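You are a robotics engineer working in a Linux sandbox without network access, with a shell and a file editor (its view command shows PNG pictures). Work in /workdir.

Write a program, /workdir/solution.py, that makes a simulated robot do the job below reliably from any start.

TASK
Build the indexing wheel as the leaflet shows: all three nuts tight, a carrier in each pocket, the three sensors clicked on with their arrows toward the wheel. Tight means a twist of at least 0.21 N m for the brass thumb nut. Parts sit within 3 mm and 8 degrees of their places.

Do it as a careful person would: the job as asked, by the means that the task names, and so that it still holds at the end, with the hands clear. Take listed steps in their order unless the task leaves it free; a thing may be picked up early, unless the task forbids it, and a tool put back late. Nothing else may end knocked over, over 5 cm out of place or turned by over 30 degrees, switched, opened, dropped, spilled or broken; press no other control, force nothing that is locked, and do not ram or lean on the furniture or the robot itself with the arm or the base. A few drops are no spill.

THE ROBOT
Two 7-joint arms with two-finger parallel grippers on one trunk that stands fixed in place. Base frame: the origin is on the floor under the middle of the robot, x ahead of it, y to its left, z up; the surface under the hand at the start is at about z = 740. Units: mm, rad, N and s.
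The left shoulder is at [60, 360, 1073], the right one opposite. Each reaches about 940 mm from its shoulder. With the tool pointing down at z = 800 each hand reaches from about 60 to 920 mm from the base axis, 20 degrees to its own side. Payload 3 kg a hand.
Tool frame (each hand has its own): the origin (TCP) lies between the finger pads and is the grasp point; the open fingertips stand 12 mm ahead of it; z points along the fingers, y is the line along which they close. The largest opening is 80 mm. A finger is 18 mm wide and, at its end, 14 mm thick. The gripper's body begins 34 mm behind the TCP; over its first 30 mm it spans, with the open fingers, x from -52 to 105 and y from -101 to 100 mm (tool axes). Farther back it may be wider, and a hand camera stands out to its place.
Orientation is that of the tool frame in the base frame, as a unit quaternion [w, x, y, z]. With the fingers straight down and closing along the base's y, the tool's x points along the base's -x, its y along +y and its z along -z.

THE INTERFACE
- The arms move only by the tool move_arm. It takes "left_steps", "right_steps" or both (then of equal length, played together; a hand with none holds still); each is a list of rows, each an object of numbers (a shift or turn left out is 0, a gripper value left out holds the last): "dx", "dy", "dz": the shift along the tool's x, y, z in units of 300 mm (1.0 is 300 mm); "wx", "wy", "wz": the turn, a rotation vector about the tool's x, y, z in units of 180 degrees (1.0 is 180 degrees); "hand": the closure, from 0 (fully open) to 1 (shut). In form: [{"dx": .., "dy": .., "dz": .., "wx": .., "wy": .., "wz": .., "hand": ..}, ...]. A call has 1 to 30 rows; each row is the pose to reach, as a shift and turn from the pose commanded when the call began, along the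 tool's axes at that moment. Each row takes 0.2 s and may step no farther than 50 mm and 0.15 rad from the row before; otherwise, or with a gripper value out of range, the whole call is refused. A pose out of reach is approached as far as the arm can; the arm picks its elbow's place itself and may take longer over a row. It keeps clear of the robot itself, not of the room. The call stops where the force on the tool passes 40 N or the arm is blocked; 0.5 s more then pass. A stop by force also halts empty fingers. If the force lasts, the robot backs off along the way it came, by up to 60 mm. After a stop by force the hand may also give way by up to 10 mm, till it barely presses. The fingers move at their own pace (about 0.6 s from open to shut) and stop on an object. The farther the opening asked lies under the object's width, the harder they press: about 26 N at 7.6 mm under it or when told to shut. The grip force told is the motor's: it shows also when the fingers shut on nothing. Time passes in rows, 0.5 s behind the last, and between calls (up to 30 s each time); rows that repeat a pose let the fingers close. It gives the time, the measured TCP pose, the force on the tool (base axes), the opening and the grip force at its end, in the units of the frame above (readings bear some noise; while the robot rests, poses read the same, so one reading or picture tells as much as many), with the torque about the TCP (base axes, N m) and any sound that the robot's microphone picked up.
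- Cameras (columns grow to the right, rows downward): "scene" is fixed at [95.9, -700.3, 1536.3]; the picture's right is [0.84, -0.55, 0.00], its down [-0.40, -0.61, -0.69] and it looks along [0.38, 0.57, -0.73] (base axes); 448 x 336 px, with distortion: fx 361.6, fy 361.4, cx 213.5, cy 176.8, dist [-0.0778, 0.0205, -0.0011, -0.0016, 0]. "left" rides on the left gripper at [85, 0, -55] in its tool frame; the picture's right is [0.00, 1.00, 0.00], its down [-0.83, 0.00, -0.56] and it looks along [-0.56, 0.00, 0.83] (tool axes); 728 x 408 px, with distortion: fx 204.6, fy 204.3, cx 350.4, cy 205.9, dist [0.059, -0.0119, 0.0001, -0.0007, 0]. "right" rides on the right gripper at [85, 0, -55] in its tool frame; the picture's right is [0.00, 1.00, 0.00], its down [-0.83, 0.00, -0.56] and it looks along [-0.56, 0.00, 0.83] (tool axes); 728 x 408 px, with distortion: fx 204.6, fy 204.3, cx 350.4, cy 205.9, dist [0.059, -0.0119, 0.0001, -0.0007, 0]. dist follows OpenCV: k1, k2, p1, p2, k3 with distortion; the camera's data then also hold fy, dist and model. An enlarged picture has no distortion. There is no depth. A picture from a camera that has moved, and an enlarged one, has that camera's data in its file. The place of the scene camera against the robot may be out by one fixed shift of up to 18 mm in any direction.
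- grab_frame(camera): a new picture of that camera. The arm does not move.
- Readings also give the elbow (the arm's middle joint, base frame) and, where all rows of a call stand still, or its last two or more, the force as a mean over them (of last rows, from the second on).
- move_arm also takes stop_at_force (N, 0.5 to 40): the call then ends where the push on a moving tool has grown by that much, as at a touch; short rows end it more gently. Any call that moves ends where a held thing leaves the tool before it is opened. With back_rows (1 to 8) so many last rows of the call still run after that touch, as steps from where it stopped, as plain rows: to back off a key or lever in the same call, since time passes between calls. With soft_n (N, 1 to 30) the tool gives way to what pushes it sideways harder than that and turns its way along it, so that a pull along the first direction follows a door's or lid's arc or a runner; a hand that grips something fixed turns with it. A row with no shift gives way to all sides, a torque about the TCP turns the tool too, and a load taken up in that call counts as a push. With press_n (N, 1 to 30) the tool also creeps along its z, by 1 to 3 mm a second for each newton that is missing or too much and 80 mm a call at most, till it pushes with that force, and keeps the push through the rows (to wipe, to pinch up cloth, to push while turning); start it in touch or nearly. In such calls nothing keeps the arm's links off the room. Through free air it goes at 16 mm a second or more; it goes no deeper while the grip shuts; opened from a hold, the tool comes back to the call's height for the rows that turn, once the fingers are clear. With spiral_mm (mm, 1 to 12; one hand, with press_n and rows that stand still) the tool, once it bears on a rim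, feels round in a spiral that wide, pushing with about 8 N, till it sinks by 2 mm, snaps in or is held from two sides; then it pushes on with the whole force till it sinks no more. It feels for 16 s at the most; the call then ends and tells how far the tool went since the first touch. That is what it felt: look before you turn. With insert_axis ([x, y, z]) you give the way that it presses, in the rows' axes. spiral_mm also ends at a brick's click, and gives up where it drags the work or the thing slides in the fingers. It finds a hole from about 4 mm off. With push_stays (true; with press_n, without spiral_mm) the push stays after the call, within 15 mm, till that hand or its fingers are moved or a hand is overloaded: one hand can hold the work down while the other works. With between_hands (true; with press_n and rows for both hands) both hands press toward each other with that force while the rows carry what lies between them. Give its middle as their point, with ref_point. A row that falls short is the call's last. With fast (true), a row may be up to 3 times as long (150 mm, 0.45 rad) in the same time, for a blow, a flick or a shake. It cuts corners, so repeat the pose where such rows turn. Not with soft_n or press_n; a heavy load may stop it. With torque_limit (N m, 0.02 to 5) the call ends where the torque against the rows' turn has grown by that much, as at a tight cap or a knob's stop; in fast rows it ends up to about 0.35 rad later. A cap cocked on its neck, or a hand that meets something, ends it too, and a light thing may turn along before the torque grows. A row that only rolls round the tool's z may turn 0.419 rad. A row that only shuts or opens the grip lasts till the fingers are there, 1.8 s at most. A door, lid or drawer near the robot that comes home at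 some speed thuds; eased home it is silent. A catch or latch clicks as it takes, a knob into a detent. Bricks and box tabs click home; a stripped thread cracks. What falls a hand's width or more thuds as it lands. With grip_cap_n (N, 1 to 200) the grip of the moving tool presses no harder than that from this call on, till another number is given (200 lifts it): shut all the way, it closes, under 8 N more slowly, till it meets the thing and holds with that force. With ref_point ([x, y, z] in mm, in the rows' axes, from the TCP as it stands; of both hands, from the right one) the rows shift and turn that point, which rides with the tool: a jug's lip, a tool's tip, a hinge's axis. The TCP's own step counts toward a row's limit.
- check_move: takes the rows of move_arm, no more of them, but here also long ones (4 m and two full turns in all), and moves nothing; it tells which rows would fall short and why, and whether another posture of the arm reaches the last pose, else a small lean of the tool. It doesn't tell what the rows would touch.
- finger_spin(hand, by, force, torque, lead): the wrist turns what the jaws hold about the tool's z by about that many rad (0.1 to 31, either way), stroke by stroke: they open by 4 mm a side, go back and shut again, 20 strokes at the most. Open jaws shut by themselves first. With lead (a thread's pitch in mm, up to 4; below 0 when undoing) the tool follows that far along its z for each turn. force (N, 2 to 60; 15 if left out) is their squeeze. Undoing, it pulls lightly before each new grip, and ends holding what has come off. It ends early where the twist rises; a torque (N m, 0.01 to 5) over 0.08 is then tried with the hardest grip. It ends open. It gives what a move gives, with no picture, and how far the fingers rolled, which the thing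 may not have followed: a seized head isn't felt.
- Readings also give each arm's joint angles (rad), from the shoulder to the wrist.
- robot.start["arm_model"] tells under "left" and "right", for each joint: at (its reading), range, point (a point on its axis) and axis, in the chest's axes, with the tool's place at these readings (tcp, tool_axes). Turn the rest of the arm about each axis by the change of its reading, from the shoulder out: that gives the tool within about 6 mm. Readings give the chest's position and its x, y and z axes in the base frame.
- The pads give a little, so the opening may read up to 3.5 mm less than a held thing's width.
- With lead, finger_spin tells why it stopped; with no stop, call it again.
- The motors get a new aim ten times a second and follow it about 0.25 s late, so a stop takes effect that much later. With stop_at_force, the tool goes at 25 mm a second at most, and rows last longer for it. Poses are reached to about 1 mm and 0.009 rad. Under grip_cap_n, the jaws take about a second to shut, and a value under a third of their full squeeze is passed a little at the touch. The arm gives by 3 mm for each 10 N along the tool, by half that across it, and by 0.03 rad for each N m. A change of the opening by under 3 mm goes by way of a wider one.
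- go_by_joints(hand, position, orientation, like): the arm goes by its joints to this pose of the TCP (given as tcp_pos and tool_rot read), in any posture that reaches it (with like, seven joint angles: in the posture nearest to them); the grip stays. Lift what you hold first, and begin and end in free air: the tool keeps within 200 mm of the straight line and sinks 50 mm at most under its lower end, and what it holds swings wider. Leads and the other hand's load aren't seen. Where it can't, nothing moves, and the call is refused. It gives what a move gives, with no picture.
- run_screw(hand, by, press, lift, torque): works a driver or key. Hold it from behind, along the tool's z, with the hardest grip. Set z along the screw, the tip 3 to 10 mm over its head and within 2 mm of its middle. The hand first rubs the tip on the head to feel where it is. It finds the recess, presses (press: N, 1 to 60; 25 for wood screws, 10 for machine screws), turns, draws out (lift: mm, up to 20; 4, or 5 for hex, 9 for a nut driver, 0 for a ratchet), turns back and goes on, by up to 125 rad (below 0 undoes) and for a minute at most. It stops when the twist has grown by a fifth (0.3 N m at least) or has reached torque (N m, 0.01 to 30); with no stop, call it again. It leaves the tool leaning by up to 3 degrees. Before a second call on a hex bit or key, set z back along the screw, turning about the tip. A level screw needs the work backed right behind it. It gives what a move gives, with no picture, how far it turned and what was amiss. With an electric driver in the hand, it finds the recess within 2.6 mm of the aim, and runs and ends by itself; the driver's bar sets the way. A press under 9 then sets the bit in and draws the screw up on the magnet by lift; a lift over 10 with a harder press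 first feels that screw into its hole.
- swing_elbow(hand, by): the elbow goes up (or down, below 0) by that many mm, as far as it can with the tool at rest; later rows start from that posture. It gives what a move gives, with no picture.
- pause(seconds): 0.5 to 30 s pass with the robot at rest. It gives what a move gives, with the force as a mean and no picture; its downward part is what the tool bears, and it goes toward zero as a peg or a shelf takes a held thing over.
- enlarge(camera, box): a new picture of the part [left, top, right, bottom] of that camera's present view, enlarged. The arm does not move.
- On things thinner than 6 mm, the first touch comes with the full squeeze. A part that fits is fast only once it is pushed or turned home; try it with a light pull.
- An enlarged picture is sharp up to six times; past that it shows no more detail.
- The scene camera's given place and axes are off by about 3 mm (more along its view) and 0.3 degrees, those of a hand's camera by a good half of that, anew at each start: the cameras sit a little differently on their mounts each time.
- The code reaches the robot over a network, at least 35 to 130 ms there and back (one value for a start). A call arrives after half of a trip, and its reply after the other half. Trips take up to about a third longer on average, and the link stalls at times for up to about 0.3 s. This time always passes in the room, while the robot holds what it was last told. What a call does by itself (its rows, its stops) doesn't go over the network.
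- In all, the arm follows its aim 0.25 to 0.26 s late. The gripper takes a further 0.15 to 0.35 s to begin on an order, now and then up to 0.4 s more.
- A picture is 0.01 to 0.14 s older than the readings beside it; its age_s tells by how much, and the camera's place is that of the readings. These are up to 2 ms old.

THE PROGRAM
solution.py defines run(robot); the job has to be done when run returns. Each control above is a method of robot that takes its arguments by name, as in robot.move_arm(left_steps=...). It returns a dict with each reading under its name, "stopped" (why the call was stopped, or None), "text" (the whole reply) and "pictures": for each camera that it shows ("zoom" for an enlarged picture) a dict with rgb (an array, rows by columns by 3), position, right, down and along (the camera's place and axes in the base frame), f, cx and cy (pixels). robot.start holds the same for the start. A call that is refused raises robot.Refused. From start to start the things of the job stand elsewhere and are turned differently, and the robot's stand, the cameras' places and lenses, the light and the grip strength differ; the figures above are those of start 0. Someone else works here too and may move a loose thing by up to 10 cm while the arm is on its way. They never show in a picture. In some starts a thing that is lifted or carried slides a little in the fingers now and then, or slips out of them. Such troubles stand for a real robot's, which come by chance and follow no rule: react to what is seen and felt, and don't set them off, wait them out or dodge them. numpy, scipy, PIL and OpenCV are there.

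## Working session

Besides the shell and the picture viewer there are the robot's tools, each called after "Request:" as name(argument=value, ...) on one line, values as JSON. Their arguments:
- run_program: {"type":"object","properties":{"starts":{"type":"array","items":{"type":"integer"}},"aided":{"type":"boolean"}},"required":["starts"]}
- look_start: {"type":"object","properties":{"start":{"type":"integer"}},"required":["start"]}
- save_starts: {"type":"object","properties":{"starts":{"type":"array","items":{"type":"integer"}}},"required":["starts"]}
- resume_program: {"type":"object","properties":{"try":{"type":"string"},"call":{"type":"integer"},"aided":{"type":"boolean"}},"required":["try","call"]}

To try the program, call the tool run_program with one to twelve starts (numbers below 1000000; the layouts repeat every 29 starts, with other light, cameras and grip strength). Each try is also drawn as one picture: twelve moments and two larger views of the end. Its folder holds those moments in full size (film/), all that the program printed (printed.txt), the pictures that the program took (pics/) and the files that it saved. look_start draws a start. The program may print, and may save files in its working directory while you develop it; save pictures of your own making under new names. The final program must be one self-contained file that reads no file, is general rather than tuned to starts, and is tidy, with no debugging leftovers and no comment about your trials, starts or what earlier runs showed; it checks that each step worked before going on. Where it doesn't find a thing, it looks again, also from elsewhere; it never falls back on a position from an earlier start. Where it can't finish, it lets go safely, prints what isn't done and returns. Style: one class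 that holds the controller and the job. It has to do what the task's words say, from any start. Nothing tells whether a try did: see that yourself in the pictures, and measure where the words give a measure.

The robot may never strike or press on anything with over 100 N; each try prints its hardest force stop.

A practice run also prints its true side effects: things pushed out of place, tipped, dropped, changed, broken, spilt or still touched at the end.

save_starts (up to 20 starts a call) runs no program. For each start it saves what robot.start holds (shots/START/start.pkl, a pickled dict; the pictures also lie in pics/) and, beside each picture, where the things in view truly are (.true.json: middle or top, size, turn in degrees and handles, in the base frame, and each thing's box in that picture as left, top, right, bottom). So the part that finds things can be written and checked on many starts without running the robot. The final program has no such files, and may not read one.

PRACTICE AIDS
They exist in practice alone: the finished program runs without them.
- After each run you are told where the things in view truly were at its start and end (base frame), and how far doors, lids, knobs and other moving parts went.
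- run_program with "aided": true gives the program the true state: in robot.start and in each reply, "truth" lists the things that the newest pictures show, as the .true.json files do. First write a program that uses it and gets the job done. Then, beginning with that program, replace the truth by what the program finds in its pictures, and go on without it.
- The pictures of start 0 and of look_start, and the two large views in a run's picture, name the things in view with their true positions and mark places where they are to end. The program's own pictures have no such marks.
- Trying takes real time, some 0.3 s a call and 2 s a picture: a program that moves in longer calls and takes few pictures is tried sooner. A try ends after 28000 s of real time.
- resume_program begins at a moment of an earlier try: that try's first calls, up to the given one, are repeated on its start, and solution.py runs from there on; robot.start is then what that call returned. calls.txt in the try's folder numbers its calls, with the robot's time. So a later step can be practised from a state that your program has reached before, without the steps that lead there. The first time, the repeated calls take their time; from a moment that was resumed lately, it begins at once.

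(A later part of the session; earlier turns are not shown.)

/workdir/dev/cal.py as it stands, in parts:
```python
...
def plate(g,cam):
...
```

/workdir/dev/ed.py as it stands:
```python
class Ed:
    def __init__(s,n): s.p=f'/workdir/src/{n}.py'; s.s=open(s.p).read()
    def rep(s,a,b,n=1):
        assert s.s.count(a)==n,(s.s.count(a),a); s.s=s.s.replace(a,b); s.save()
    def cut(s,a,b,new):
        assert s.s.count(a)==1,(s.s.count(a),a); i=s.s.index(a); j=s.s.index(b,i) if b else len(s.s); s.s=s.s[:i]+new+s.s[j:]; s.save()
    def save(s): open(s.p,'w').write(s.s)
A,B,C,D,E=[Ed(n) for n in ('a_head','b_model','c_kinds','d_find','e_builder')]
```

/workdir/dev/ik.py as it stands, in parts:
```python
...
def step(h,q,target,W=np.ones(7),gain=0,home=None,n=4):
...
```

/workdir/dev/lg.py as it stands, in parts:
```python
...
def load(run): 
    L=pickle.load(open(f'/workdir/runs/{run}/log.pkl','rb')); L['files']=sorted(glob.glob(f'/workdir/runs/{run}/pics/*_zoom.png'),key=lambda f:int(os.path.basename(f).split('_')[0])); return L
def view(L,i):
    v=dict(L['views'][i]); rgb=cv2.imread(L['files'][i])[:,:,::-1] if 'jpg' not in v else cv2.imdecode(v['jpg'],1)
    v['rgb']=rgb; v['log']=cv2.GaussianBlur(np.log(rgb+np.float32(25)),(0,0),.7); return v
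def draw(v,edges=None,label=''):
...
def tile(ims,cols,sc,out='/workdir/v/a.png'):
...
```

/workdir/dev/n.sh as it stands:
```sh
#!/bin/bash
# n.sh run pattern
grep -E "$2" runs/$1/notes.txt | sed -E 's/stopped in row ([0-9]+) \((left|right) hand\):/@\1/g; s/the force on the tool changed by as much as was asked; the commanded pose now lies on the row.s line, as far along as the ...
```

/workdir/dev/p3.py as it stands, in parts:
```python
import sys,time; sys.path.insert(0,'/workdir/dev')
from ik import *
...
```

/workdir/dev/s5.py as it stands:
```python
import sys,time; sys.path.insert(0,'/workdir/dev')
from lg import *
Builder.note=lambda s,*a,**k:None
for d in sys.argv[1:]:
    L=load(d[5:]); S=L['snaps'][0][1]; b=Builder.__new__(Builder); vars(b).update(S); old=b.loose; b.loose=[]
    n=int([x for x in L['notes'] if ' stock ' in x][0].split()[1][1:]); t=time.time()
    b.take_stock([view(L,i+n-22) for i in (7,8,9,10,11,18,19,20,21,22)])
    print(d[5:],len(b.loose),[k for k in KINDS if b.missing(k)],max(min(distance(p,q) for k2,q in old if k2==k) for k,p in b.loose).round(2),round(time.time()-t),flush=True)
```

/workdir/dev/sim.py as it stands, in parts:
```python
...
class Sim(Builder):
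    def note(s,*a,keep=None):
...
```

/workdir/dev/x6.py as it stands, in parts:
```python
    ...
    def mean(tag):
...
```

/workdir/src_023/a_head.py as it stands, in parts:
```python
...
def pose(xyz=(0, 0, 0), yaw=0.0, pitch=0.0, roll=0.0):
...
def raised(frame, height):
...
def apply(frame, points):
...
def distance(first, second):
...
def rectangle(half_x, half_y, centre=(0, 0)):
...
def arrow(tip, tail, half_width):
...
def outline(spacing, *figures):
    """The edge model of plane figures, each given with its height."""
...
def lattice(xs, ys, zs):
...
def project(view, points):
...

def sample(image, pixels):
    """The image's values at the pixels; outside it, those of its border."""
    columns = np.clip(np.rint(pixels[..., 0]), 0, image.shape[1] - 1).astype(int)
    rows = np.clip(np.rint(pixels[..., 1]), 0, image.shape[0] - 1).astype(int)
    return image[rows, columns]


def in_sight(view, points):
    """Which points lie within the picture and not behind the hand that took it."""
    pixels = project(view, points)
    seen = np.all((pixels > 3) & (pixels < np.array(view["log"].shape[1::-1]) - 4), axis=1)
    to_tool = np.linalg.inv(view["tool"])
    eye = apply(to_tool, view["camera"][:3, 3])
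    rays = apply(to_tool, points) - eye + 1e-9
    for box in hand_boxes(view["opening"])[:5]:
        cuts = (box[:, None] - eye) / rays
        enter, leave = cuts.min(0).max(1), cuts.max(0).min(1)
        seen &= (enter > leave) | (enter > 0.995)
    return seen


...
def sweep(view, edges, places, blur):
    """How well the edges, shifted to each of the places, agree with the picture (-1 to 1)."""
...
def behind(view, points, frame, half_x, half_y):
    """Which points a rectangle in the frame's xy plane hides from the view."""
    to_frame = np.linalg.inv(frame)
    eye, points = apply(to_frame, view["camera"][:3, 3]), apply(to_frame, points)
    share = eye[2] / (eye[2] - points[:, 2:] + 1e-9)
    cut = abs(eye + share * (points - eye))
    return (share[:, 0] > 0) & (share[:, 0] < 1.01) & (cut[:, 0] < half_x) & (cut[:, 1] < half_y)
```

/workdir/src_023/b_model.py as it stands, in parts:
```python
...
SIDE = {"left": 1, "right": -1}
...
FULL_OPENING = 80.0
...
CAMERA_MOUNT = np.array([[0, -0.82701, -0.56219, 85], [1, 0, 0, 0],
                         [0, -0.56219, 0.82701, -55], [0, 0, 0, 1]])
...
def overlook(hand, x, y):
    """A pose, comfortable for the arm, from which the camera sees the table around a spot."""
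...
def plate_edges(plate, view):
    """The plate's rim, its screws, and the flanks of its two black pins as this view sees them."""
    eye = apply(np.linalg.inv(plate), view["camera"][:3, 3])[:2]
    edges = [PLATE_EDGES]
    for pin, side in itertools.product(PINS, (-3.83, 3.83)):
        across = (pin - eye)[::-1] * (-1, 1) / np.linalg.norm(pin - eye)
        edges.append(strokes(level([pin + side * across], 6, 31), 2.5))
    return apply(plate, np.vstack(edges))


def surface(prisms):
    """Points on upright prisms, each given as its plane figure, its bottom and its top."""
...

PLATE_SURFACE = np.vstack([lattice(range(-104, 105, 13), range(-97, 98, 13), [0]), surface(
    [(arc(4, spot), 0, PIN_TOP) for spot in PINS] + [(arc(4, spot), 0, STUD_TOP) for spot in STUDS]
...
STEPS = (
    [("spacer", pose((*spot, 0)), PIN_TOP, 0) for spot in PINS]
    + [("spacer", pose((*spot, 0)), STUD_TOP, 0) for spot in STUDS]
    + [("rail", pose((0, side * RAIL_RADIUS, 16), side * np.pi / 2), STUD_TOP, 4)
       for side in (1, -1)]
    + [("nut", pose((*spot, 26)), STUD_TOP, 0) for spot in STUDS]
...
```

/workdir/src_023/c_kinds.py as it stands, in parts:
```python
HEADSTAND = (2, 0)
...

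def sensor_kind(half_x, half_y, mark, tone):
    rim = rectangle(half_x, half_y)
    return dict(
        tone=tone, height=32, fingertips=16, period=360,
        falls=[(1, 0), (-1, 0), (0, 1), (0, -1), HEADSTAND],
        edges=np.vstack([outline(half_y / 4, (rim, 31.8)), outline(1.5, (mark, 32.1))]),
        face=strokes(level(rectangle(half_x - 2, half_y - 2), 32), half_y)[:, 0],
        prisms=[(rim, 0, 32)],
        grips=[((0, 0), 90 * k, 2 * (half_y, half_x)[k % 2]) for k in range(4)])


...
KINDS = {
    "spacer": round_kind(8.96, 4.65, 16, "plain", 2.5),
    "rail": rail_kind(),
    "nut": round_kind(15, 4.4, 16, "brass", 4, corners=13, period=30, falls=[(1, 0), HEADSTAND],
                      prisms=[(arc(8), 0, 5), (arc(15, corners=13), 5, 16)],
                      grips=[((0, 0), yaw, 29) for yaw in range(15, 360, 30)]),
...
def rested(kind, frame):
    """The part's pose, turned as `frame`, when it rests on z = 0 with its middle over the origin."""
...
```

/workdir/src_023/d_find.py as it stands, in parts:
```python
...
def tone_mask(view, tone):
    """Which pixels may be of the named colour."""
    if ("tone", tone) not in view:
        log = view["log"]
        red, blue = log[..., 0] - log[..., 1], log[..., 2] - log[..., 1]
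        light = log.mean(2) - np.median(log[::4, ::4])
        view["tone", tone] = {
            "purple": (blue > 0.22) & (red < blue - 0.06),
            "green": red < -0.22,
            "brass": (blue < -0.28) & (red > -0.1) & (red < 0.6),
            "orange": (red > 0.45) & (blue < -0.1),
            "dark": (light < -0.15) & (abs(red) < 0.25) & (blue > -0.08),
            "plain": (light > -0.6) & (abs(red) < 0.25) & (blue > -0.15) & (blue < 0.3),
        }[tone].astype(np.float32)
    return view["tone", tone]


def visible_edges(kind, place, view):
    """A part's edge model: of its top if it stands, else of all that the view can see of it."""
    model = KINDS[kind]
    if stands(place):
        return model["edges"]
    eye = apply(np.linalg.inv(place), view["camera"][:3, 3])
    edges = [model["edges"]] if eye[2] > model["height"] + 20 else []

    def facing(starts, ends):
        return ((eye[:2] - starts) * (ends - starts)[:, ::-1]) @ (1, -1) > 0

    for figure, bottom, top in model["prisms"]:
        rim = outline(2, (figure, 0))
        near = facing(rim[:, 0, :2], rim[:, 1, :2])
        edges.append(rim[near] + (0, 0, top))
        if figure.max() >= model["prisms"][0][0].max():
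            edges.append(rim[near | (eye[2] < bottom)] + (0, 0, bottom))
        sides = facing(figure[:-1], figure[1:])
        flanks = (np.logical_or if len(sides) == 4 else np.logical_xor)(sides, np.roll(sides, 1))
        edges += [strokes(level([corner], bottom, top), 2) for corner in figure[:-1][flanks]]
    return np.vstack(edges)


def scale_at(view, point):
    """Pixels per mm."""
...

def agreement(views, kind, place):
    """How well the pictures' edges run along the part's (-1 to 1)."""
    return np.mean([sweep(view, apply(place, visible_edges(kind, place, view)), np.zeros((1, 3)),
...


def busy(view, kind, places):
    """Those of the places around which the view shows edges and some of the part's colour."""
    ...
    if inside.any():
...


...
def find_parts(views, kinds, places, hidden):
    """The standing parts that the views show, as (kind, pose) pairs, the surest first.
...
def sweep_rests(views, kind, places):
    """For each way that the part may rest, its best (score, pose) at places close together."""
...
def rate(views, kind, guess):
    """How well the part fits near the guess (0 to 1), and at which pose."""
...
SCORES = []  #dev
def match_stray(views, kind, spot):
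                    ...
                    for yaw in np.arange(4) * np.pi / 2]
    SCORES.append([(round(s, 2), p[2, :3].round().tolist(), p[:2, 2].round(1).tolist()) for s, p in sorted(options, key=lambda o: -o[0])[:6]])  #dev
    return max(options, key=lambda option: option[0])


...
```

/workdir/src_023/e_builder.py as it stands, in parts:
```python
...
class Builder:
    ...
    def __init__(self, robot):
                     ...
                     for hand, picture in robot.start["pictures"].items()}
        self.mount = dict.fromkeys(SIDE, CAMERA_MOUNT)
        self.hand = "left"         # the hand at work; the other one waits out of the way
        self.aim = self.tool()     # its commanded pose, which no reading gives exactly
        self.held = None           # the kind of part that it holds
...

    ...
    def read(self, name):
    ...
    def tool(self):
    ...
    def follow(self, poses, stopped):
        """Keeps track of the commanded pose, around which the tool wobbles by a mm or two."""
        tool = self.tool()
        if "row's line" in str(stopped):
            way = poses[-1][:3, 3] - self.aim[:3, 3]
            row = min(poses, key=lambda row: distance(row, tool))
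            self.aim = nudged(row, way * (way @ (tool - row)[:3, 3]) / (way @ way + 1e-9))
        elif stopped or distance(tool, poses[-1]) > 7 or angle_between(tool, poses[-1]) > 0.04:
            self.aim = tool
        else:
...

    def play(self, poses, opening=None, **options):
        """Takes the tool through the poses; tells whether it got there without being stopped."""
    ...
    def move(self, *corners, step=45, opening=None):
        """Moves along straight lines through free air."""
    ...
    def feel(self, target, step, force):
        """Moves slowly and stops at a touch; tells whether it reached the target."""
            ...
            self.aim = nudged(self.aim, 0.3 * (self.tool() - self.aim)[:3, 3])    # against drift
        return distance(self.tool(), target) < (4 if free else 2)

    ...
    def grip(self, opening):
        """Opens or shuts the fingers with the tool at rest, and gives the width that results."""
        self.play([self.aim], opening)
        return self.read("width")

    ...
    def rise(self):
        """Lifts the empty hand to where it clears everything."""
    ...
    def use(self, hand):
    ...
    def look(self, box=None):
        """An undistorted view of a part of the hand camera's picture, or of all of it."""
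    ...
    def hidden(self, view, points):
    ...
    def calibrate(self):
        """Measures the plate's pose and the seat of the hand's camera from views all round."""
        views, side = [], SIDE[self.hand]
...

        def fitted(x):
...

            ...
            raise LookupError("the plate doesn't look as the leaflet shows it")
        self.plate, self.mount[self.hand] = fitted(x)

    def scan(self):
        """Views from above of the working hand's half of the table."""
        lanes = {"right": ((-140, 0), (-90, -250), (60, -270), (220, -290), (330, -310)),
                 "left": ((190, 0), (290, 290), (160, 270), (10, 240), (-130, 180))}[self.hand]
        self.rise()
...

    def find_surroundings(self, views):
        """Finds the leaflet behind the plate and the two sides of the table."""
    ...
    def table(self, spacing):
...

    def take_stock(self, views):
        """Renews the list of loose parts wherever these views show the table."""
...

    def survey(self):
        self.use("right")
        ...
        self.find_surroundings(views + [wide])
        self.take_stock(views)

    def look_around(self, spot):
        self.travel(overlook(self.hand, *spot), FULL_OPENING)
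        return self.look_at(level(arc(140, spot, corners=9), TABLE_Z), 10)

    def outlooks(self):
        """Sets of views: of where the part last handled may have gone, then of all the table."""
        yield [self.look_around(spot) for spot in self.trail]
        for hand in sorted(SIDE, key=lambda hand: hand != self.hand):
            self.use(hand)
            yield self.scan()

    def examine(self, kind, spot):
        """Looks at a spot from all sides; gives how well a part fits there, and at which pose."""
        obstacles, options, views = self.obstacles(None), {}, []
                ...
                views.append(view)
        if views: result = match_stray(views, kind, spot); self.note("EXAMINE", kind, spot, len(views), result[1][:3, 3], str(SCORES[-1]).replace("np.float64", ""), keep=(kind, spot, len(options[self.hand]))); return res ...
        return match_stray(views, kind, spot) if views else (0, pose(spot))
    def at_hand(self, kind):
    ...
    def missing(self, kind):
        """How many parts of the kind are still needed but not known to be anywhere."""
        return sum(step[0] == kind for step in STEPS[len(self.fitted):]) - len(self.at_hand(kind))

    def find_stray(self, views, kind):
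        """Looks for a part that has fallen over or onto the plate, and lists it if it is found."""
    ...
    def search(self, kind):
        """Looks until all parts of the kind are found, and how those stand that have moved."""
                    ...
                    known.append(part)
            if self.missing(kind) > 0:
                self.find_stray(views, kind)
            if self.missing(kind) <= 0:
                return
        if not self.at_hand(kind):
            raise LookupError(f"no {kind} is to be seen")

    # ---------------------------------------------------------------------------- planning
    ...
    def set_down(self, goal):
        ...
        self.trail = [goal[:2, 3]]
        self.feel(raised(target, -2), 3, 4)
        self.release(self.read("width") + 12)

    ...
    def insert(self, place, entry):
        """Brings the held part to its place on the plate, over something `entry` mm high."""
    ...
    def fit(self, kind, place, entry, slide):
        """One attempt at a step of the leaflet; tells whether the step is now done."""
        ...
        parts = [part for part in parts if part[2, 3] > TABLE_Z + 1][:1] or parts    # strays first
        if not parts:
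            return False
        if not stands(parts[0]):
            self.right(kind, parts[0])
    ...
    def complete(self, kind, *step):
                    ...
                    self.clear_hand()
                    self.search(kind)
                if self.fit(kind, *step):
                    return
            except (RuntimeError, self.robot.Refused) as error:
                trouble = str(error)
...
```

```bash
cd /workdir && cat > dev/z1.py <<'E'
import sys,time; sys.path.insert(0,'/workdir/dev')
from lg import *
ims=[]
mark=outline(1.5,(arrow(8.25,-5.35,6.33),32.1))
for r in ('023_start15','023_start25'):
    L=load(r)
    N=[int(n.split(']')[1].split()[0]) for n in L['notes'] if 'EXAMINE' in n]
    for (tag,i,k),n in zip([e for e in L['keep'] if e[0]=='EXAMINE'],N):
        vs=[view(L,j) for j in range(i-k[2]+1,i+1)]; kind,spot=k[:2]
        options, shifts = [], np.arange(-9, 10, 1.5)
        for _, guess in sweep_rests(vs, kind, spot + lattice(shifts, shifts, [0])):
            rest = rested(kind, guess)
            options += [rate(vs, kind, pose((guess - rest)[:3, 3], yaw) @ rest) for yaw in np.arange(4) * np.pi / 2]
        options.sort(key=lambda o:-o[0]); print(r,i,n,k[2])
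        for s,P in options[:4]:
            m=[]
            for v in vs:
                eye=apply(np.linalg.inv(P),v['camera'][:3,3])-(0,0,32)
                if eye[2]>20: m.append((round(eye[2]/np.linalg.norm(eye),2),round(float(sweep(v,apply(P,mark),np.zeros((1,3)),max(1,round(scale_at(v,P[:3,3])/3)))[0]),2)))
            print('    ',round(s,2),P[2,:3].round(),P[:2,2].round(),str(m).replace('np.float64',''))
        if len(ims)<16 and (r,i) in (('023_start15',145),('023_start15',150),('023_start25',142),('023_start25',164)):
            P=[o for o in options if o[1][2,2]>-.5][0][1]
            ims+=[draw(v,apply(P,visible_edges(kind,P,v)),f'{i}') for v in vs]; ims+=[ims[0]*0]*(-len(ims)%4)
tile(ims,4,.6)
E
python3 dev/z1.py
```

```text
023_start15 145 4 4
     0.22 [-0.  0. -1.] [-0.  0.] []
     0.21 [-0.  0. -1.] [ 0. -0.] []
     0.17 [0. 1. 0.] [-0.  1.] [((0.65), 0.23)]
     0.17 [ 0. -1.  0.] [-0.  1.] [((0.61), 0.09)]
023_start15 150 3 3
     0.74 [1. 0. 0.] [-1. -0.] []
     0.74 [-1.  0.  0.] [-1. -0.] []
     0.73 [-1.  0.  0.] [1. 0.] [((0.56), 0.92)]
     0.69 [1. 0. 0.] [1. 0.] [((0.56), -0.03)]
023_start15 155 3 3
     0.77 [-1.  0.  0.] [-1. -0.] []
     0.77 [1. 0. 0.] [-1. -0.] []
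     0.72 [1. 0. 0.] [1. 0.] [((0.56), 0.17)]
     0.71 [-1.  0.  0.] [1. 0.] [((0.56), -0.08)]
023_start15 160 3 3
     0.78 [-1.  0.  0.] [ 1. -0.] [((0.56), 0.89)]
     0.77 [-1.  0.  0.] [-1.  0.] []
     0.76 [1. 0. 0.] [-1.  0.] []
     0.72 [1. 0. 0.] [ 1. -0.] [((0.56), -0.12)]
023_start15 166 4 4
     0.32 [-0.  0. -1.] [-0. -0.] []
     0.28 [ 0. -1.  0.] [ 0. -1.] [((0.66), 0.79)]
     0.27 [-0.  0. -1.] [0. 0.] []
     0.27 [0. 1. 0.] [-0.  1.] [((0.65), 0.75)]
023_start15 171 3 3
     0.78 [-1.  0.  0.] [1. 0.] [((0.56), 0.91)]
     0.77 [-1.  0.  0.] [-1. -0.] []
     0.76 [1. 0. 0.] [-1. -0.] []
     0.72 [1. 0. 0.] [1. 0.] [((0.56), -0.06)]
023_start15 177 4 4
     0.3 [-0.  0. -1.] [-0. -0.] []
     0.29 [ 0. -1.  0.] [ 0. -1.] [((0.65), 0.76)]
     0.28 [ 0. -1.  0.] [-0.  1.] [((0.61), 0.05)]
     0.27 [-0.  0. -1.] [0. 0.] []
023_start15 182 3 3
     0.78 [-1.  0.  0.] [-1. -0.] []
     0.77 [-1.  0.  0.] [1. 0.] [((0.56), 0.92)]
     0.76 [1. 0. 0.] [-1. -0.] []
     0.71 [1. 0. 0.] [1. 0.] [((0.56), -0.02)]
023_start15 187 3 3
     0.71 [-1.  0.  0.] [-1. -0.] []
     0.71 [1. 0. 0.] [-1. -0.] []
     0.68 [-1.  0.  0.] [1. 0.] [((0.56), -0.06)]
     0.66 [1. 0. 0.] [1. 0.] [((0.56), 0.12)]
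023_start15 192 3 3
     0.81 [-1.  0.  0.] [1. 0.] [((0.56), 0.91)]
     0.8 [-1.  0.  0.] [-1. -0.] []
     0.79 [1. 0. 0.] [-1. -0.] []
     0.75 [1. 0. 0.] [1. 0.] [((0.56), -0.1)]
023_start15 198 4 4
     0.89 [0. 0. 1.] [0. 0.] [((0.76), 0.92), ((0.76), 0.88), ((0.75), 0.91), ((0.75), 0.9)]
     0.88 [-0.  0. -1.] [-0.  0.] []
     0.88 [-0.  0. -1.] [ 0. -0.] []
     0.46 [-1.  0.  0.] [ 1. -0.] [((0.55), 0.46)]
023_start25 136 3 3
     0.17 [ 0. -1.  0.] [0. 1.] [((0.65), 0.58)]
     0.16 [-1.  0.  0.] [ 0. -1.] [((0.6), 0.07)]
     0.16 [0. 1. 0.] [ 0. -1.] [((0.11), -0.05), ((0.64), 0.6)]
     0.16 [1. 0. 0.] [ 0. -1.] [((0.6), -0.0)]
023_start25 142 4 4
     0.26 [-0.  0. -1.] [0. 0.] []
     0.25 [-0.  0. -1.] [-0. -0.] []
     0.22 [1. 0. 0.] [1. 0.] [((0.64), 0.34)]
     0.22 [ 0. -1.  0.] [ 0. -1.] [((0.65), 0.49)]
023_start25 147 3 3
     0.8 [-1.  0.  0.] [ 1. -0.] [((0.56), 0.86)]
     0.78 [1. 0. 0.] [-1.  0.] []
     0.78 [-1.  0.  0.] [-1.  0.] []
     0.72 [1. 0. 0.] [ 1. -0.] [((0.56), -0.1)]
023_start25 153 4 4
     0.3 [-0.  0. -1.] [-0.  0.] []
     0.3 [-0.  0. -1.] [ 0. -0.] []
     0.27 [1. 0. 0.] [ 1. -0.] [((0.65), 0.92)]
     0.27 [ 0. -1.  0.] [ 0. -1.] [((0.65), 0.72)]
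023_start25 158 3 3
     0.72 [1. 0. 0.] [-1.  0.] []
     0.71 [-1.  0.  0.] [ 1. -0.] [((0.56), 0.87)]
     0.71 [-1.  0.  0.] [-1.  0.] []
     0.65 [1. 0. 0.] [ 1. -0.] [((0.56), -0.08)]
023_start25 164 4 4
     0.79 [-1.  0.  0.] [-1.  0.] [((0.56), 0.88)]
     0.72 [1. 0. 0.] [-1.  0.] [((0.56), -0.12)]
     0.71 [-1.  0.  0.] [ 1. -0.] [((0.56), 0.02)]
     0.71 [1. 0. 0.] [ 1. -0.] [((0.56), 0.03)]
023_start25 170 4 4
     0.77 [-1.  0.  0.] [ 1. -0.] [((0.56), 0.9)]
     0.74 [-1.  0.  0.] [-1.  0.] [((0.56), 0.02)]
     0.74 [1. 0. 0.] [-1.  0.] [((0.56), 0.05)]
     0.71 [1. 0. 0.] [ 1. -0.] [((0.56), -0.08)]
023_start25 176 4 4
     0.82 [0. 0. 1.] [0. 0.] [((0.76), 0.91), ((0.76), 0.9), ((0.76), 0.88), ((0.76), 0.78)]
     0.81 [-0.  0. -1.] [-0.  0.] []
     0.81 [-0.  0. -1.] [ 0. -0.] []
     0.44 [0. 0. 1.] [0. 0.] [((0.76), -0.19), ((0.76), -0.16), ((0.76), -0.18), ((0.76), -0.11)]
```

View /workdir/v/a.png

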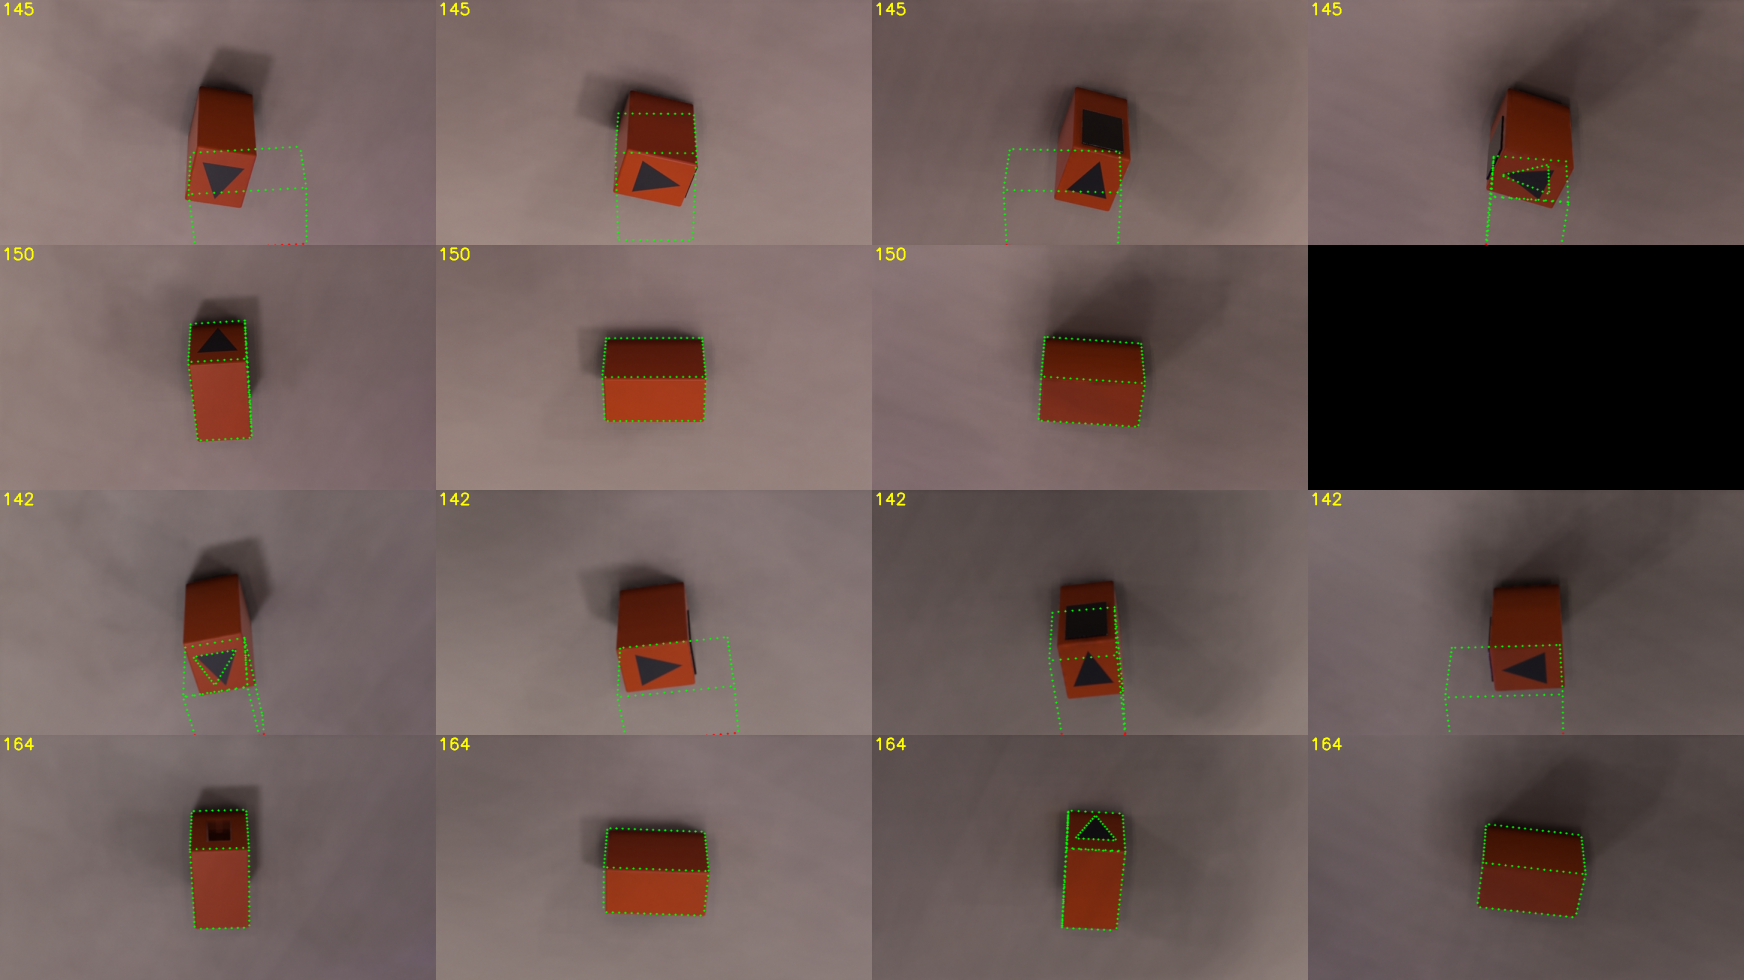

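```bash
cd /workdir && cat > /tmp/e1.py <<'E'
import sys; sys.path.insert(0,'/workdir/dev')
from ed import *
# A
C.rep('''def sensor_kind(half_x, half_y, mark, tone):
    rim = rectangle(half_x, half_y)
    return dict(
        tone=tone, height=32, fingertips=16, period=360,
        falls=[(1, 0), (-1, 0), (0, 1), (0, -1), HEADSTAND],
        edges=np.vstack([outline(half_y / 4, (rim, 31.8)), outline(1.5, (mark, 32.1))]),
''','''def sensor_kind(half_x, half_y, figure, tone):
    rim, mark = rectangle(half_x, half_y), outline(1.5, (figure, 32.1))
    return dict(
        tone=tone, height=32, fingertips=16, period=360, mark=mark,
        falls=[(1, 0), (-1, 0), (0, 1), (0, -1), HEADSTAND],
        edges=np.vstack([outline(half_y / 4, (rim, 31.8)), mark]),
''')
D.cut('def agreement(','def busy(','''def overlay(view, place, edges):
    """How well the picture's edges run along those of a model at this pose (-1 to 1)."""
    blur = max(1, round(scale_at(view, place[:3, 3]) / 3))
    return sweep(view, apply(place, edges), np.zeros((1, 3)), blur)[0]


def agreement(views, kind, place):
    return np.mean([overlay(view, place, visible_edges(kind, place, view)) for view in views])


def mark_bonus(views, kind, place):
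    """Above 0 if the views show the arrow where this pose has it, below 0 if they should but don't."""
    model = KINDS[kind]
    scores = [overlay(view, place, model["mark"]) - 0.45 for view in views
              if "mark" in model and viewpoint(view, place)[2] > model["height"] + 20]
    return 0.5 * np.mean(scores or 0)


''')
D.rep('''    eye = apply(np.linalg.inv(place), view["camera"][:3, 3])
''','''    eye = viewpoint(view, place)
''')
B.rep('''    eye = apply(np.linalg.inv(plate), view["camera"][:3, 3])[:2]
''','''    eye = viewpoint(view, plate)[:2]
''')
A.rep('''def sample(image''','''def viewpoint(view, frame):
    """The camera's place in the frame's coordinates."""
    return apply(np.linalg.inv(frame), view["camera"][:3, 3])


def sample(image''')
A.rep('''    to_tool = np.linalg.inv(view["tool"])
    eye = apply(to_tool, view["camera"][:3, 3])
    rays = apply(to_tool, points) - eye + 1e-9
''','''    eye = viewpoint(view, view["tool"])
    rays = apply(np.linalg.inv(view["tool"]), points) - eye + 1e-9
''')
A.rep('''    to_frame = np.linalg.inv(frame)
    eye, points = apply(to_frame, view["camera"][:3, 3]), apply(to_frame, points)
''','''    eye, points = viewpoint(view, frame), apply(np.linalg.inv(frame), points)
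''')
D.rep('''    SCORES.append([(round(s, 2), p[2, :3].round().tolist(), p[:2, 2].round(1).tolist()) for s, p in sorted(options, key=lambda o: -o[0])[:6]])  #dev
    return max(options, key=lambda option: option[0])
''','''    SCORES.append([(round(s, 2), round(mark_bonus(views, kind, p), 2), p[2, :3].round().astype(int).tolist(), p[:2, 2].round(1).tolist()) for s, p in sorted(options, key=lambda o: -o[0])[:7]])  #dev
    return max(options, key=lambda option: option[0] + mark_bonus(views, kind, option[1]))
''')
# B
D.cut('            "purple": (','        }[tone]','''            "purple": (blue > 0.13) & (red + blue > 0.22) & (red < blue),
            "green": red < -0.25,
            "brass": (blue < -0.3) & (red > -0.15) & (red < 0.45),
            "orange": (red > 0.35) & (blue < -0.1),
            "dark": (light < -0.15) & (abs(red) < 0.18) & (blue > -0.11),
            "plain": (light > -0.6) & (abs(red) < 0.22) & (blue > -0.17) & (blue < 0.24),
''')
E.rep('''        self.mount = dict.fromkeys(SIDE, CAMERA_MOUNT)
''','''        self.mount = dict.fromkeys(SIDE, CAMERA_MOUNT)
        self.colour_cast = dict.fromkeys(SIDE, np.float32(0))
''')
E.rep('''        tool = self.tool()
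        view = dict(camera=tool @ self.mount[self.hand], tool=tool, opening=self.read("width"),
                    f=picture["f"], centre=np.array([picture["cx"], picture["cy"]]),
                    log=cv2.GaussianBlur(np.log(picture["rgb"] + np.float32(25)), (0, 0), 0.7))
        self.record_view(self.hand, view)  #dev
        return view
''','''        tool, log = self.tool(), np.log(picture["rgb"] + np.float32(25))
        view = dict(camera=tool @ self.mount[self.hand], tool=tool, opening=self.read("width"),  #dev
        #final return dict(camera=tool @ self.mount[self.hand], tool=tool, opening=self.read("width"),
                    f=picture["f"], centre=np.array([picture["cx"], picture["cy"]]),
                    log=cv2.GaussianBlur(log, (0, 0), 0.7) - self.colour_cast[self.hand])
        self.record_view(self.hand, dict(view, cast=self.colour_cast[self.hand]))  #dev
        return view  #dev
''')
E.rep('''        """Measures the plate's pose and the seat of the hand's camera from views all round."""''',
'''        """Measures the plate's pose, and the camera's seat and colour cast, from views all round."""''')
E.rep('''        self.plate, self.mount[self.hand] = fitted(x)
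''','''        self.plate, self.mount[self.hand] = fitted(x)
        face = apply(self.plate, PLATE_FACE)
        grey = np.median(np.vstack([sample(view["log"], project(view, face[in_sight(view, face)]))
                                    for view in views]), axis=0)
        self.colour_cast[self.hand] = grey - grey.mean()
''')
B.rep('''PLATE_SURFACE = np.vstack([lattice(range(-104, 105, 13), range(-97, 98, 13), [0]), surface(''','''PLATE_FACE = lattice(range(-104, 105, 13), range(-97, 98, 13), [0])
PLATE_SURFACE = np.vstack([PLATE_FACE, surface(''')
E.cut('    def scan(self):','    def find_surroundings','''    def scan(self, offset=(0, 0)):
        """Views from above of the working hand's half of the table."""
        lanes = {"right": ((-140, 0), (-90, -250), (60, -270), (220, -290), (330, -310)),
                 "left": ((190, 0), (290, 290), (160, 270), (10, 240), (-130, 180))}[self.hand]
        self.rise()
        views = []
        for spot in self.plate[:2, 3] + offset + lanes:
            self.move(overlook(self.hand, *spot), opening=FULL_OPENING)
            views.append(self.look((130, 10, 570, 256)))
        return views

''')
E.cut('    def take_stock(','    def survey','''    def take_stock(self, views, sought=None):
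        """Renews the list of loose parts wherever these views show the table.

        A known part that they should show but don't stays listed until it turns up elsewhere,
        unless its kind is the one sought.
        """
        def shown(part):
            face = apply(part[1], KINDS[part[0]]["face"])
            return any((in_sight(view, face) & ~self.hidden(view, face)).all() for view in views)

        kinds = dict.fromkeys(step[0] for step in STEPS[len(self.fitted):])
        known, self.loose = self.loose, find_parts(views, kinds, self.table(1.5), self.hidden)
        for kind, place in sorted(known, key=shown):
            if not shown((kind, place)) or (kind != sought and self.missing(kind)):
                if all(distance(place, other) > 17 for _, other in self.loose):
                    self.loose.append((kind, place))
        self.note("stock", len(self.loose), [(k, p[:2, 3].round().tolist()) for k, p in self.loose])  #dev

''')
E.rep('''        self.take_stock(views)

    def look_around''','''        self.take_stock(views)
        for kind in filter(self.missing, KINDS):
            self.search(kind)

    def look_around''')
E.cut('    def outlooks(','    def examine','''    def outlooks(self):
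        """Sets of views: of where the part last handled may have gone, then of all the table."""
        yield [self.look_around(spot) for spot in self.trail]
        for offset in ((0, 0), (-45, 30)):
            for hand in sorted(SIDE, key=lambda hand: hand != self.hand):
                self.use(hand)
                yield self.scan(offset)

''')
E.rep('''        """How many parts of the kind are still needed but not known to be anywhere."""
        return sum(step[0] == kind for step in STEPS[len(self.fitted):]) - len(self.at_hand(kind))
''','''        """Whether more parts of the kind are still needed than are known to be anywhere."""
        return sum(step[0] == kind for step in STEPS[len(self.fitted):]) > len(self.at_hand(kind))
''')
E.rep('''            self.take_stock(views)
            for part''','''            self.take_stock(views, kind)
            for part''')
E.rep('''            if self.missing(kind) > 0:
                self.find_stray(views, kind)
            if self.missing(kind) <= 0:
                return
        if not self.at_hand(kind):
            raise LookupError(f"no {kind} is to be seen")
''','''            if self.missing(kind):
                self.find_stray(views, kind)
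            if not self.missing(kind):
                return
''')
E.rep('''                    self.search(kind)
                if self.fit(kind, *step):''','''                    self.search(kind)
                    if not self.at_hand(kind):
                        raise LookupError(f"no {kind} is to be seen")
                if self.at_hand(kind) and self.fit(kind, *step):''')
E.rep('''        if not parts:
            return False
''','')
# E, F
E.rep('(4 if free else 2)','(7 if free else 2)')
E.rep('''        self.play([self.aim], opening)
        return self.read("width")''','''        if not self.play([self.aim], opening):
            self.play([self.aim], opening)
        return self.read("width")''')
E.rep('''        self.feel(raised(target, -2), 3, 4)
''','''        if self.feel(raised(target, 6), 3, 4):
            self.feel(raised(target, -2), 1, 4)
''')
E
python3 /tmp/e1.py
python3 - <<'E'
import re
p='/workdir/dev/lg.py'; s=open(p).read()
s=s.replace("(0,0),.7); return v","(0,0),.7)-(v['cast'] if 'cast' in v else cast(L,v['hand']) if wb else np.float32(0)); return v").replace("def view(L,i):","""def cast(L,h):
    if ('cast',h) not in L:
        n=[int(x.split()[1][1:]) for x in L['notes'] if ' cal '+h in x][0]; face=apply(L['snaps'][0][1]['plate'],PLATE_FACE)
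        g=np.median(np.vstack([sample(v['log'],project(v,face[in_sight(v,face)])) for v in [view(L,j,False) for j in range(n-5,n+1)]]),axis=0); L['cast',h]=g-g.mean()
    return L['cast',h]
def view(L,i,wb=True):""")
open(p,'w').write(s)
E
for r in 023_start15 023_start23 023_start25; do dev/n.sh $r 'REMARK' 260; done
(python3 dev/s5.py runs/023_start2* > /tmp/s5a.txt 2>&1 &) ; python3 dev/s5.py runs/023_start1*; cat /tmp/s5a.txt
```

```text
c156 v39 #2 REMARK @1 the force on the tool passed its limit at 40 N (the readings are from after the stop) stops so far: 1, the hardest at 40 N | @1 the force on the tool passed its limit at 40 N (the readings are from after the stop)
c258 v59 #6 REMARK @1 the force on the tool passed its limit at 40 N (the readings are from after the stop) stops so far: 1, the hardest at 40 N | @1 the force on the tool passed its limit at 40 N (the readings are from after the stop)
023_start14 20 [] 0.01 58
023_start15 20 [] 0.0 46
023_start16 20 [] 0.0 53
023_start17 20 [] 0.0 55
023_start18 20 [] 0.0 58
023_start19 20 [] 0.0 58
023_start22 20 [] 0.01 61
023_start23 20 [] 0.01 57
023_start24 20 [] 0.0 53
023_start25 20 [] 0.01 49
023_start27 20 [] 0.0 53
Traceback (most recent call last):
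  File "/workdir/dev/s5.py", line 8, in <module>
    print(d[5:],len(b.loose),[k for k in KINDS if b.missing(k)],max(min(distance(p,q) for k2,q in old if k2==k) for k,p in b.loose).round(2),round(time.time()-t),flush=True)
                                                                ~~~^^^^^^^^^^^^^^^^^^^^^^^^^^^^^^^^^^^^^^^^^^^^^^^^^^^^^^^^^^^^^^^^
  File "/workdir/dev/s5.py", line 8, in <genexpr>
    print(d[5:],len(b.loose),[k for k in KINDS if b.missing(k)],max(min(distance(p,q) for k2,q in old if k2==k) for k,p in b.loose).round(2),round(time.time()-t),flush=True)
                                                                    ~~~^^^^^^^^^^^^^^^^^^^^^^^^^^^^^^^^^^^^^^^^
ValueError: min() iterable argument is empty
```

```bash
cd /workdir && sed -i 's/max(min(distance(p,q) for k2,q in old if k2==k) for k,p in b.loose).round(2)/round(max(min([distance(p,q) for k2,q in old if k2==k] or [0]) for k,p in b.loose),2)/' dev/s5.py && (python3 dev/s5.py runs/023_start28 runs/018* > /tmp/s5a.txt 2>&1 &) ; cat dev/calls.py; dev/n.sh 023_start23 '#2 ' 200; dev/n.sh 023_start25 '#6 ' 200; cat dev/ortho.py | head -30
```

```text
import sys,pickle,numpy as np
np.set_printoptions(precision=2,suppress=True,linewidth=200)
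L=pickle.load(open(f'runs/{sys.argv[1]}/log.pkl','rb')); h=sys.argv[2]
last=None
for i in range(int(sys.argv[3]),min(int(sys.argv[4]),len(L['calls']))+1):
    c,a,r,t=L['calls'][i-1]
    if c=='enlarge' or h+'_tcp_pos' not in r: continue
    if len(sys.argv)>5 and last is not None and np.linalg.norm(np.subtract(r[h+'_tcp_pos'],last))<float(sys.argv[5]): continue
    last=r[h+'_tcp_pos']
    print(i,c[:4],a.get(h+'_steps',''),r[h+'_tcp_pos'],np.array(r[h+'_joint angles']),np.round(r[h+'_elbow']),r[h+'_width'],(r['stopped'] or '')[:40])
c134 v34 #2 plan spacer right 8.68 0.00 1.57
c138 v35 #2 pick spacer right [405.1 -47.83] [ 0.56 -0.34] 0.98
c141 v35 #2 grip 16.90 17.92 [ 0.35 -0.23 -0.5 ]
c143 v36 #2 hold [ 0.49 0.12 -0.39] [-2.7 0.98 -0. ] 0.87
c147 v37 #2 replate [0.07 0.11] -0.83 0.83 0.20
c151 v38 #2 hold [ 0.06 -0.04 -0.01] [ 0.76 1.76 -0. ] 0.96
c152 v38 #2 above [ 0.21 -0.1 0.41]
c154 v38 #2 lower [ 0.21 -0.2 0.11] [-1.1 0.5 3.7] None
c156 v39 #2 hold [-0.11 0.04 -0.03] [-0.76 -2.57 -0. ] 0.75
c156 v39 #2 miss [-0.17 -0.19 0.13] [2.99 0.11]
c161 v40 #2 inspect [-0.26 -0.21] 0.00 0.83
c247 v58 #6 plan nut right 4.04 1.32 1.83
c251 v59 #6 pick nut right [ 406.28 -358.04] [ 0.08 -0.11] 0.92
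c254 v59 #6 grip 27.20 29 [ 0.55 -0.55 -0.8 ]
c256 v60 #6 hold [-0.38 0.23 0.85] [-21.76 3. 14.34] 0.85
c260 v61 #6 replate [0.19 0.39] 2.17 0.72 0.59
c264 v62 #6 hold [ 0.31 0.19 -0.12] [-15.77 -3.86 37.77] 0.75
c265 v62 #6 above [-0.29 -0.22 0.01]
c266 v62 #6 lower [-0.99 -0.42 8.31] [-0.1 1.2 -1.2] @7 TOUCH
c268 v63 #6 hold [-0.01 -0.02 0.01] [ 2.32 2.09 55.08] 0.91
c268 v63 #6 miss [-1.11 0.11 8.3 ] [1.94 2.6 ]
c342 v63 #6 snug 0.39 [0.05 0.07 0.08 0.1 0.12 0.22 0.3 0.39 0.48]
c342 v63 #6 tight 12 7.41 [ 0.09 -1.25 0.6 ]
c347 v64 #6 inspect [-0.9 -0.41] 0.04 0.94
import sys; sys.path.insert(0,'dev')
from base0 import *
from stats import T
ims=[]
res=4.
for s in range(29):
    d=pickle.load(open(f'shots/{s}/start.pkl','rb'))
    X,Y=np.meshgrid(np.arange(1150,150,-res),np.arange(750,-650,-res),indexing='ij')
    P=np.stack([X,Y,X*0+740],-1)
    out=np.zeros(X.shape+(3,),np.uint8)
    for c in ('scene','right','left'):
        p=d['pictures'][c]; uv=project(p,P).astype(np.float32)
        q=dict(p); q['dist']=None; u0=project(q,P)
        im=cv2.remap(p['rgb'],uv[...,0],uv[...,1],cv2.INTER_LINEAR)
        h,w=p['rgb'].shape[:2]
        m=(uv[...,0]>0)&(uv[...,0]<w-1)&(uv[...,1]>0)&(uv[...,1]<h-1)&(abs(u0[...,0]-w/2)<w*.7)&(abs(u0[...,1]-h/2)<h*.7)&((P-p['position'])@p['along']>0)
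        if c=='left': m&=Y>-50
        if c=='right': m&=Y<-50
        out[m]=im[m]
    out=out[:,:,::-1].copy()
    for x in (400,600,800,1000): cv2.line(out,(0,int((1150-x)/res)),(400,int((1150-x)/res)),(0,200,0),1)
    for y in (500,0,-500): cv2.line(out,(int((750-y)/res),0),(int((750-y)/res),400),(0,200,0),1)
    cv2.putText(out,str(s),(5,20),0,0.7,(0,255,255),2); ims.append(out)
ims.append(ims[0]*0)
cv2.imwrite('v/a.png',np.vstack([np.hstack(ims[i*5:i*5+5]) for i in range(6)]))
```

```bash
cd /workdir; cat /tmp/s5a.txt; pgrep -af 's5.py'; diff -rq src src_023; grep -l 'passed its limit' runs/023*/notes.txt; for r in 023_start15 023_start23 023_start25; do echo $r; dev/n.sh $r 'passed its limit' 120; done
```

```text
023_start28 20 [] 0.01 50
018_start10 20 [] 0.0 45
018_start11 20 [] 0.23 39
018_start12 20 [] 0.01 38
018_start13 20 [] 0.0 36
018_start2 20 [] 0.0 42
018_start20 20 [] 0.0 39
Files src/a_head.py and src_023/a_head.py differ
Files src/b_model.py and src_023/b_model.py differ
Files src/c_kinds.py and src_023/c_kinds.py differ
Files src/d_find.py and src_023/d_find.py differ
Files src/e_builder.py and src_023/e_builder.py differ
runs/023_start15/notes.txt
runs/023_start23/notes.txt
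023_start15
c156 v39 #2 REMARK @1 the force on the tool passed its limit at 40 N (the readings are from after the stop) stops so far
023_start23
c258 v59 #6 REMARK @1 the force on the tool passed its limit at 40 N (the readings are from after the stop) stops so far
023_start25
```

```bash
cd /workdir && dev/n.sh 023_start15 '#2 ' 150; python3 dev/calls.py 023_start15 right 152 160; dev/n.sh 023_start23 '#6 ' 150;  python3 - <<'E'
import pickle,numpy as np
for r,a,b in (('023_start15',152,159),('023_start23',254,263)):
    L=pickle.load(open(f'/workdir/runs/{r}/log.pkl','rb'))
    for i in range(a,b):
        c,ar,re,t=L['calls'][i-1]
        h='left' if 'left_steps' in ar else 'right'
        print(r,i,c,ar,re.get(h+'_tcp_pos'),re.get(h+'_contact_force'),re.get(h+'_width'),(re.get('stopped') or '')[:60])
L=pickle.load(open(f'/workdir/runs/023_start25/log.pkl','rb'))
for i,(c,ar,re,t) in enumerate(L['calls']):
    if 'limit at' in str(re.get('stopped')): print(i+1,c,ar,re['stopped'],re['right_tcp_pos'],L['calls'][i-1][2]['right_tcp_pos'])
E
```

```text
c131 v34 #2 plan spacer left 9.80 -2.09 -1.57
c137 v35 #2 pick spacer left [ 348.58 -324.14] [ 0.24 -0.55] 1.00
c140 v35 #2 grip 16.90 17.92 [ 0.78 1.59 -1.7 ]
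c142 v36 #2 hold [0.01 0.17 0.02] [ 1.72 -1.38 0. ] 0.96
c146 v37 #2 replate [-0.33 0.01] -0.78 0.87 0.38
c150 v38 #2 hold [ 0.04 0. -0.01] [0.06 1.07 0. ] 0.98
c151 v38 #2 above [-0.48 0.59 -0.79]
c153 v38 #2 lower [ 0.02 -0.01 0.11] [1.7 0.1 2.8] None
c155 v39 #2 hold [ 0.32 -0.03 -0.2 ] [ 0.98 -1.64 0.06] 0.79
c155 v39 #2 miss [0.12 0.38 0.3 ] [-2.87 -3.58]
c156 v39 #2 REMARK @1 the force on the tool passed its limit at 40 N (the readings are from after the stop) stops so far: 1, the hardest at 40 N | @1 
c160 v40 #2 inspect [-0.37 0.08] 0.00 0.86
152 move  [660.3, -349.8, 1219.9] [-0.02  0.13  0.04  1.52 -0.    1.49  0.02] [ 184. -360. 1375.] 23.8 
153 move  [660.2, -349.8, 1220.0] [-0.02  0.13  0.04  1.52 -0.    1.49  0.02] [ 184. -360. 1375.] 23.8 
154 paus  [660.1, -349.8, 1220.0] [-0.02  0.13  0.04  1.52 -0.    1.49  0.02] [ 184. -360. 1375.] 23.8 
156 move  [660.1, -349.8, 1220.0] [-0.02  0.13  0.04  1.52 -0.    1.49  0.02] [ 184. -360. 1375.] 23.8 stopped in row 1 (left hand): the force 
157 move  [660.2, -349.8, 1219.9] [-0.02  0.13  0.04  1.52 -0.    1.49  0.02] [ 184. -360. 1375.] 23.8 
158 move  [660.4, -349.8, 1219.9] [-0.02  0.13  0.04  1.52 -0.    1.49  0.02] [ 184. -360. 1375.] 23.8 
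159 paus  [660.2, -349.7, 1220.0] [-0.02  0.13  0.04  1.52 -0.    1.49  0.02] [ 184. -360. 1375.] 23.8 
c251 v58 #6 plan nut right 4.38 1.07 1.31
c255 v59 #6 pick nut right [ 422.3 -119.18] [ 0.24 -0.22] 0.90
c258 v59 #6 REMARK @1 the force on the tool passed its limit at 40 N (the readings are from after the stop) stops so far: 1, the hardest at 40 N | @1 
c258 v59 #6 grip 27.10 29 [ 0.36 -0.3 -0.1 ]
c260 v60 #6 hold [ 1.05 -0.01 0.22] [ 3.73 10.31 -6.4 ] 0.83
c264 v61 #6 replate [-0.23 0.05] -0.16 0.81 0.25
c268 v62 #6 hold [-0.38 0.04 0.1 ] [ -1.55 -12.63 -27.69] 0.89
c269 v62 #6 above [-0.14 0.56 -0.1 ]
c271 v62 #6 lower [-0.04 1.06 8. ] [0.6 1.3 0.4] @3 TOUCH
c273 v63 #6 hold [-0.01 0.01 0.08] [ -0.25 4.29 -43.5 ] 0.96
c273 v63 #6 miss [0.51 1.05 7.92] [ 2.56 -3.02]
c340 v63 #6 snug 0.35 [0.35 0.41]
c340 v63 #6 tight 12 8.00 [-0.52 -0.22 0.8 ]
c345 v64 #6 inspect [-1. -0.13] 0.13 0.66
023_start15 152 move_arm {'left_steps': 7, 'stop_at_force': 6} [546.4, -44.0, 831.3] [-0.7, 0.5, -0.3] 16.9 
023_start15 153 move_arm {'left_steps': 10, 'stop_at_force': 7} [546.5, -44.8, 798.6] [1.7, 0.1, 2.8] 16.9 
023_start15 154 pause {'seconds': 0.5} [660.1, -349.8, 1220.0] [0.4, -0.5, -0.6] 23.8 
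023_start15 155 enlarge {'camera': 'left', 'box': [293, 273, 414, 341]} None None None 
023_start15 156 move_arm {'left_steps': 1} [544.9, -44.0, 798.5] [0.5, 1.0, 1.6] 24.0 stopped in row 1 (left hand): the force on the tool passed i
023_start15 157 move_arm {'left_steps': 7, 'stop_at_force': 15} [545.5, -44.1, 819.2] [0.7, 0.3, 0.3] 24.0 
023_start15 158 move_arm {'left_steps': 2} [544.9, -43.9, 890.6] [0.6, 1.0, -0.4] 24.0 
023_start23 254 pause {'seconds': 0.5} [421.5, -119.7, 811.5] [-0.2, 0.4, 0.3] 41.2 
023_start23 255 enlarge {'camera': 'right', 'box': [277, 183, 413, 259]} None None None 
023_start23 256 move_arm {'right_steps': 13, 'stop_at_force': 6} [422.8, -119.5, 760.3] [-0.5, 0.7, -0.1] 41.2 
023_start23 257 move_arm {'right_steps': 5, 'stop_at_force': 6} [422.9, -119.7, 755.9] [-0.2, 0.0, 0.4] 41.2 
023_start23 258 move_arm {'right_steps': 1} [422.8, -119.7, 756.2] [-0.5, -0.1, 0.1] 27.1 stopped in row 1 (right hand): the force on the tool passed 
023_start23 259 pause {'seconds': 0.5} [422.7, -119.8, 756.2] [0.4, -0.1, 0.8] 27.1 
023_start23 260 enlarge {'camera': 'right', 'box': [273, 259, 414, 338]} None None None 
023_start23 261 move_arm {'right_steps': 7} [547.3, 5.3, 890.3] [-0.2, -0.5, -0.4] 27.2 
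023_start23 262 move_arm {'right_steps': 1} [546.9, 4.8, 890.1] [1.1, 0.0, -0.4] 27.2 
1018 move_arm {'right_steps': 15, 'stop_at_force': 4} stopped in row 15 (right hand): the force on the tool passed its limit at 40 N (the readings are from after the stop); the commanded pose is now the measured one [435.7, -349.5, 754.7] [431.6, -349.0, 795.2]
```

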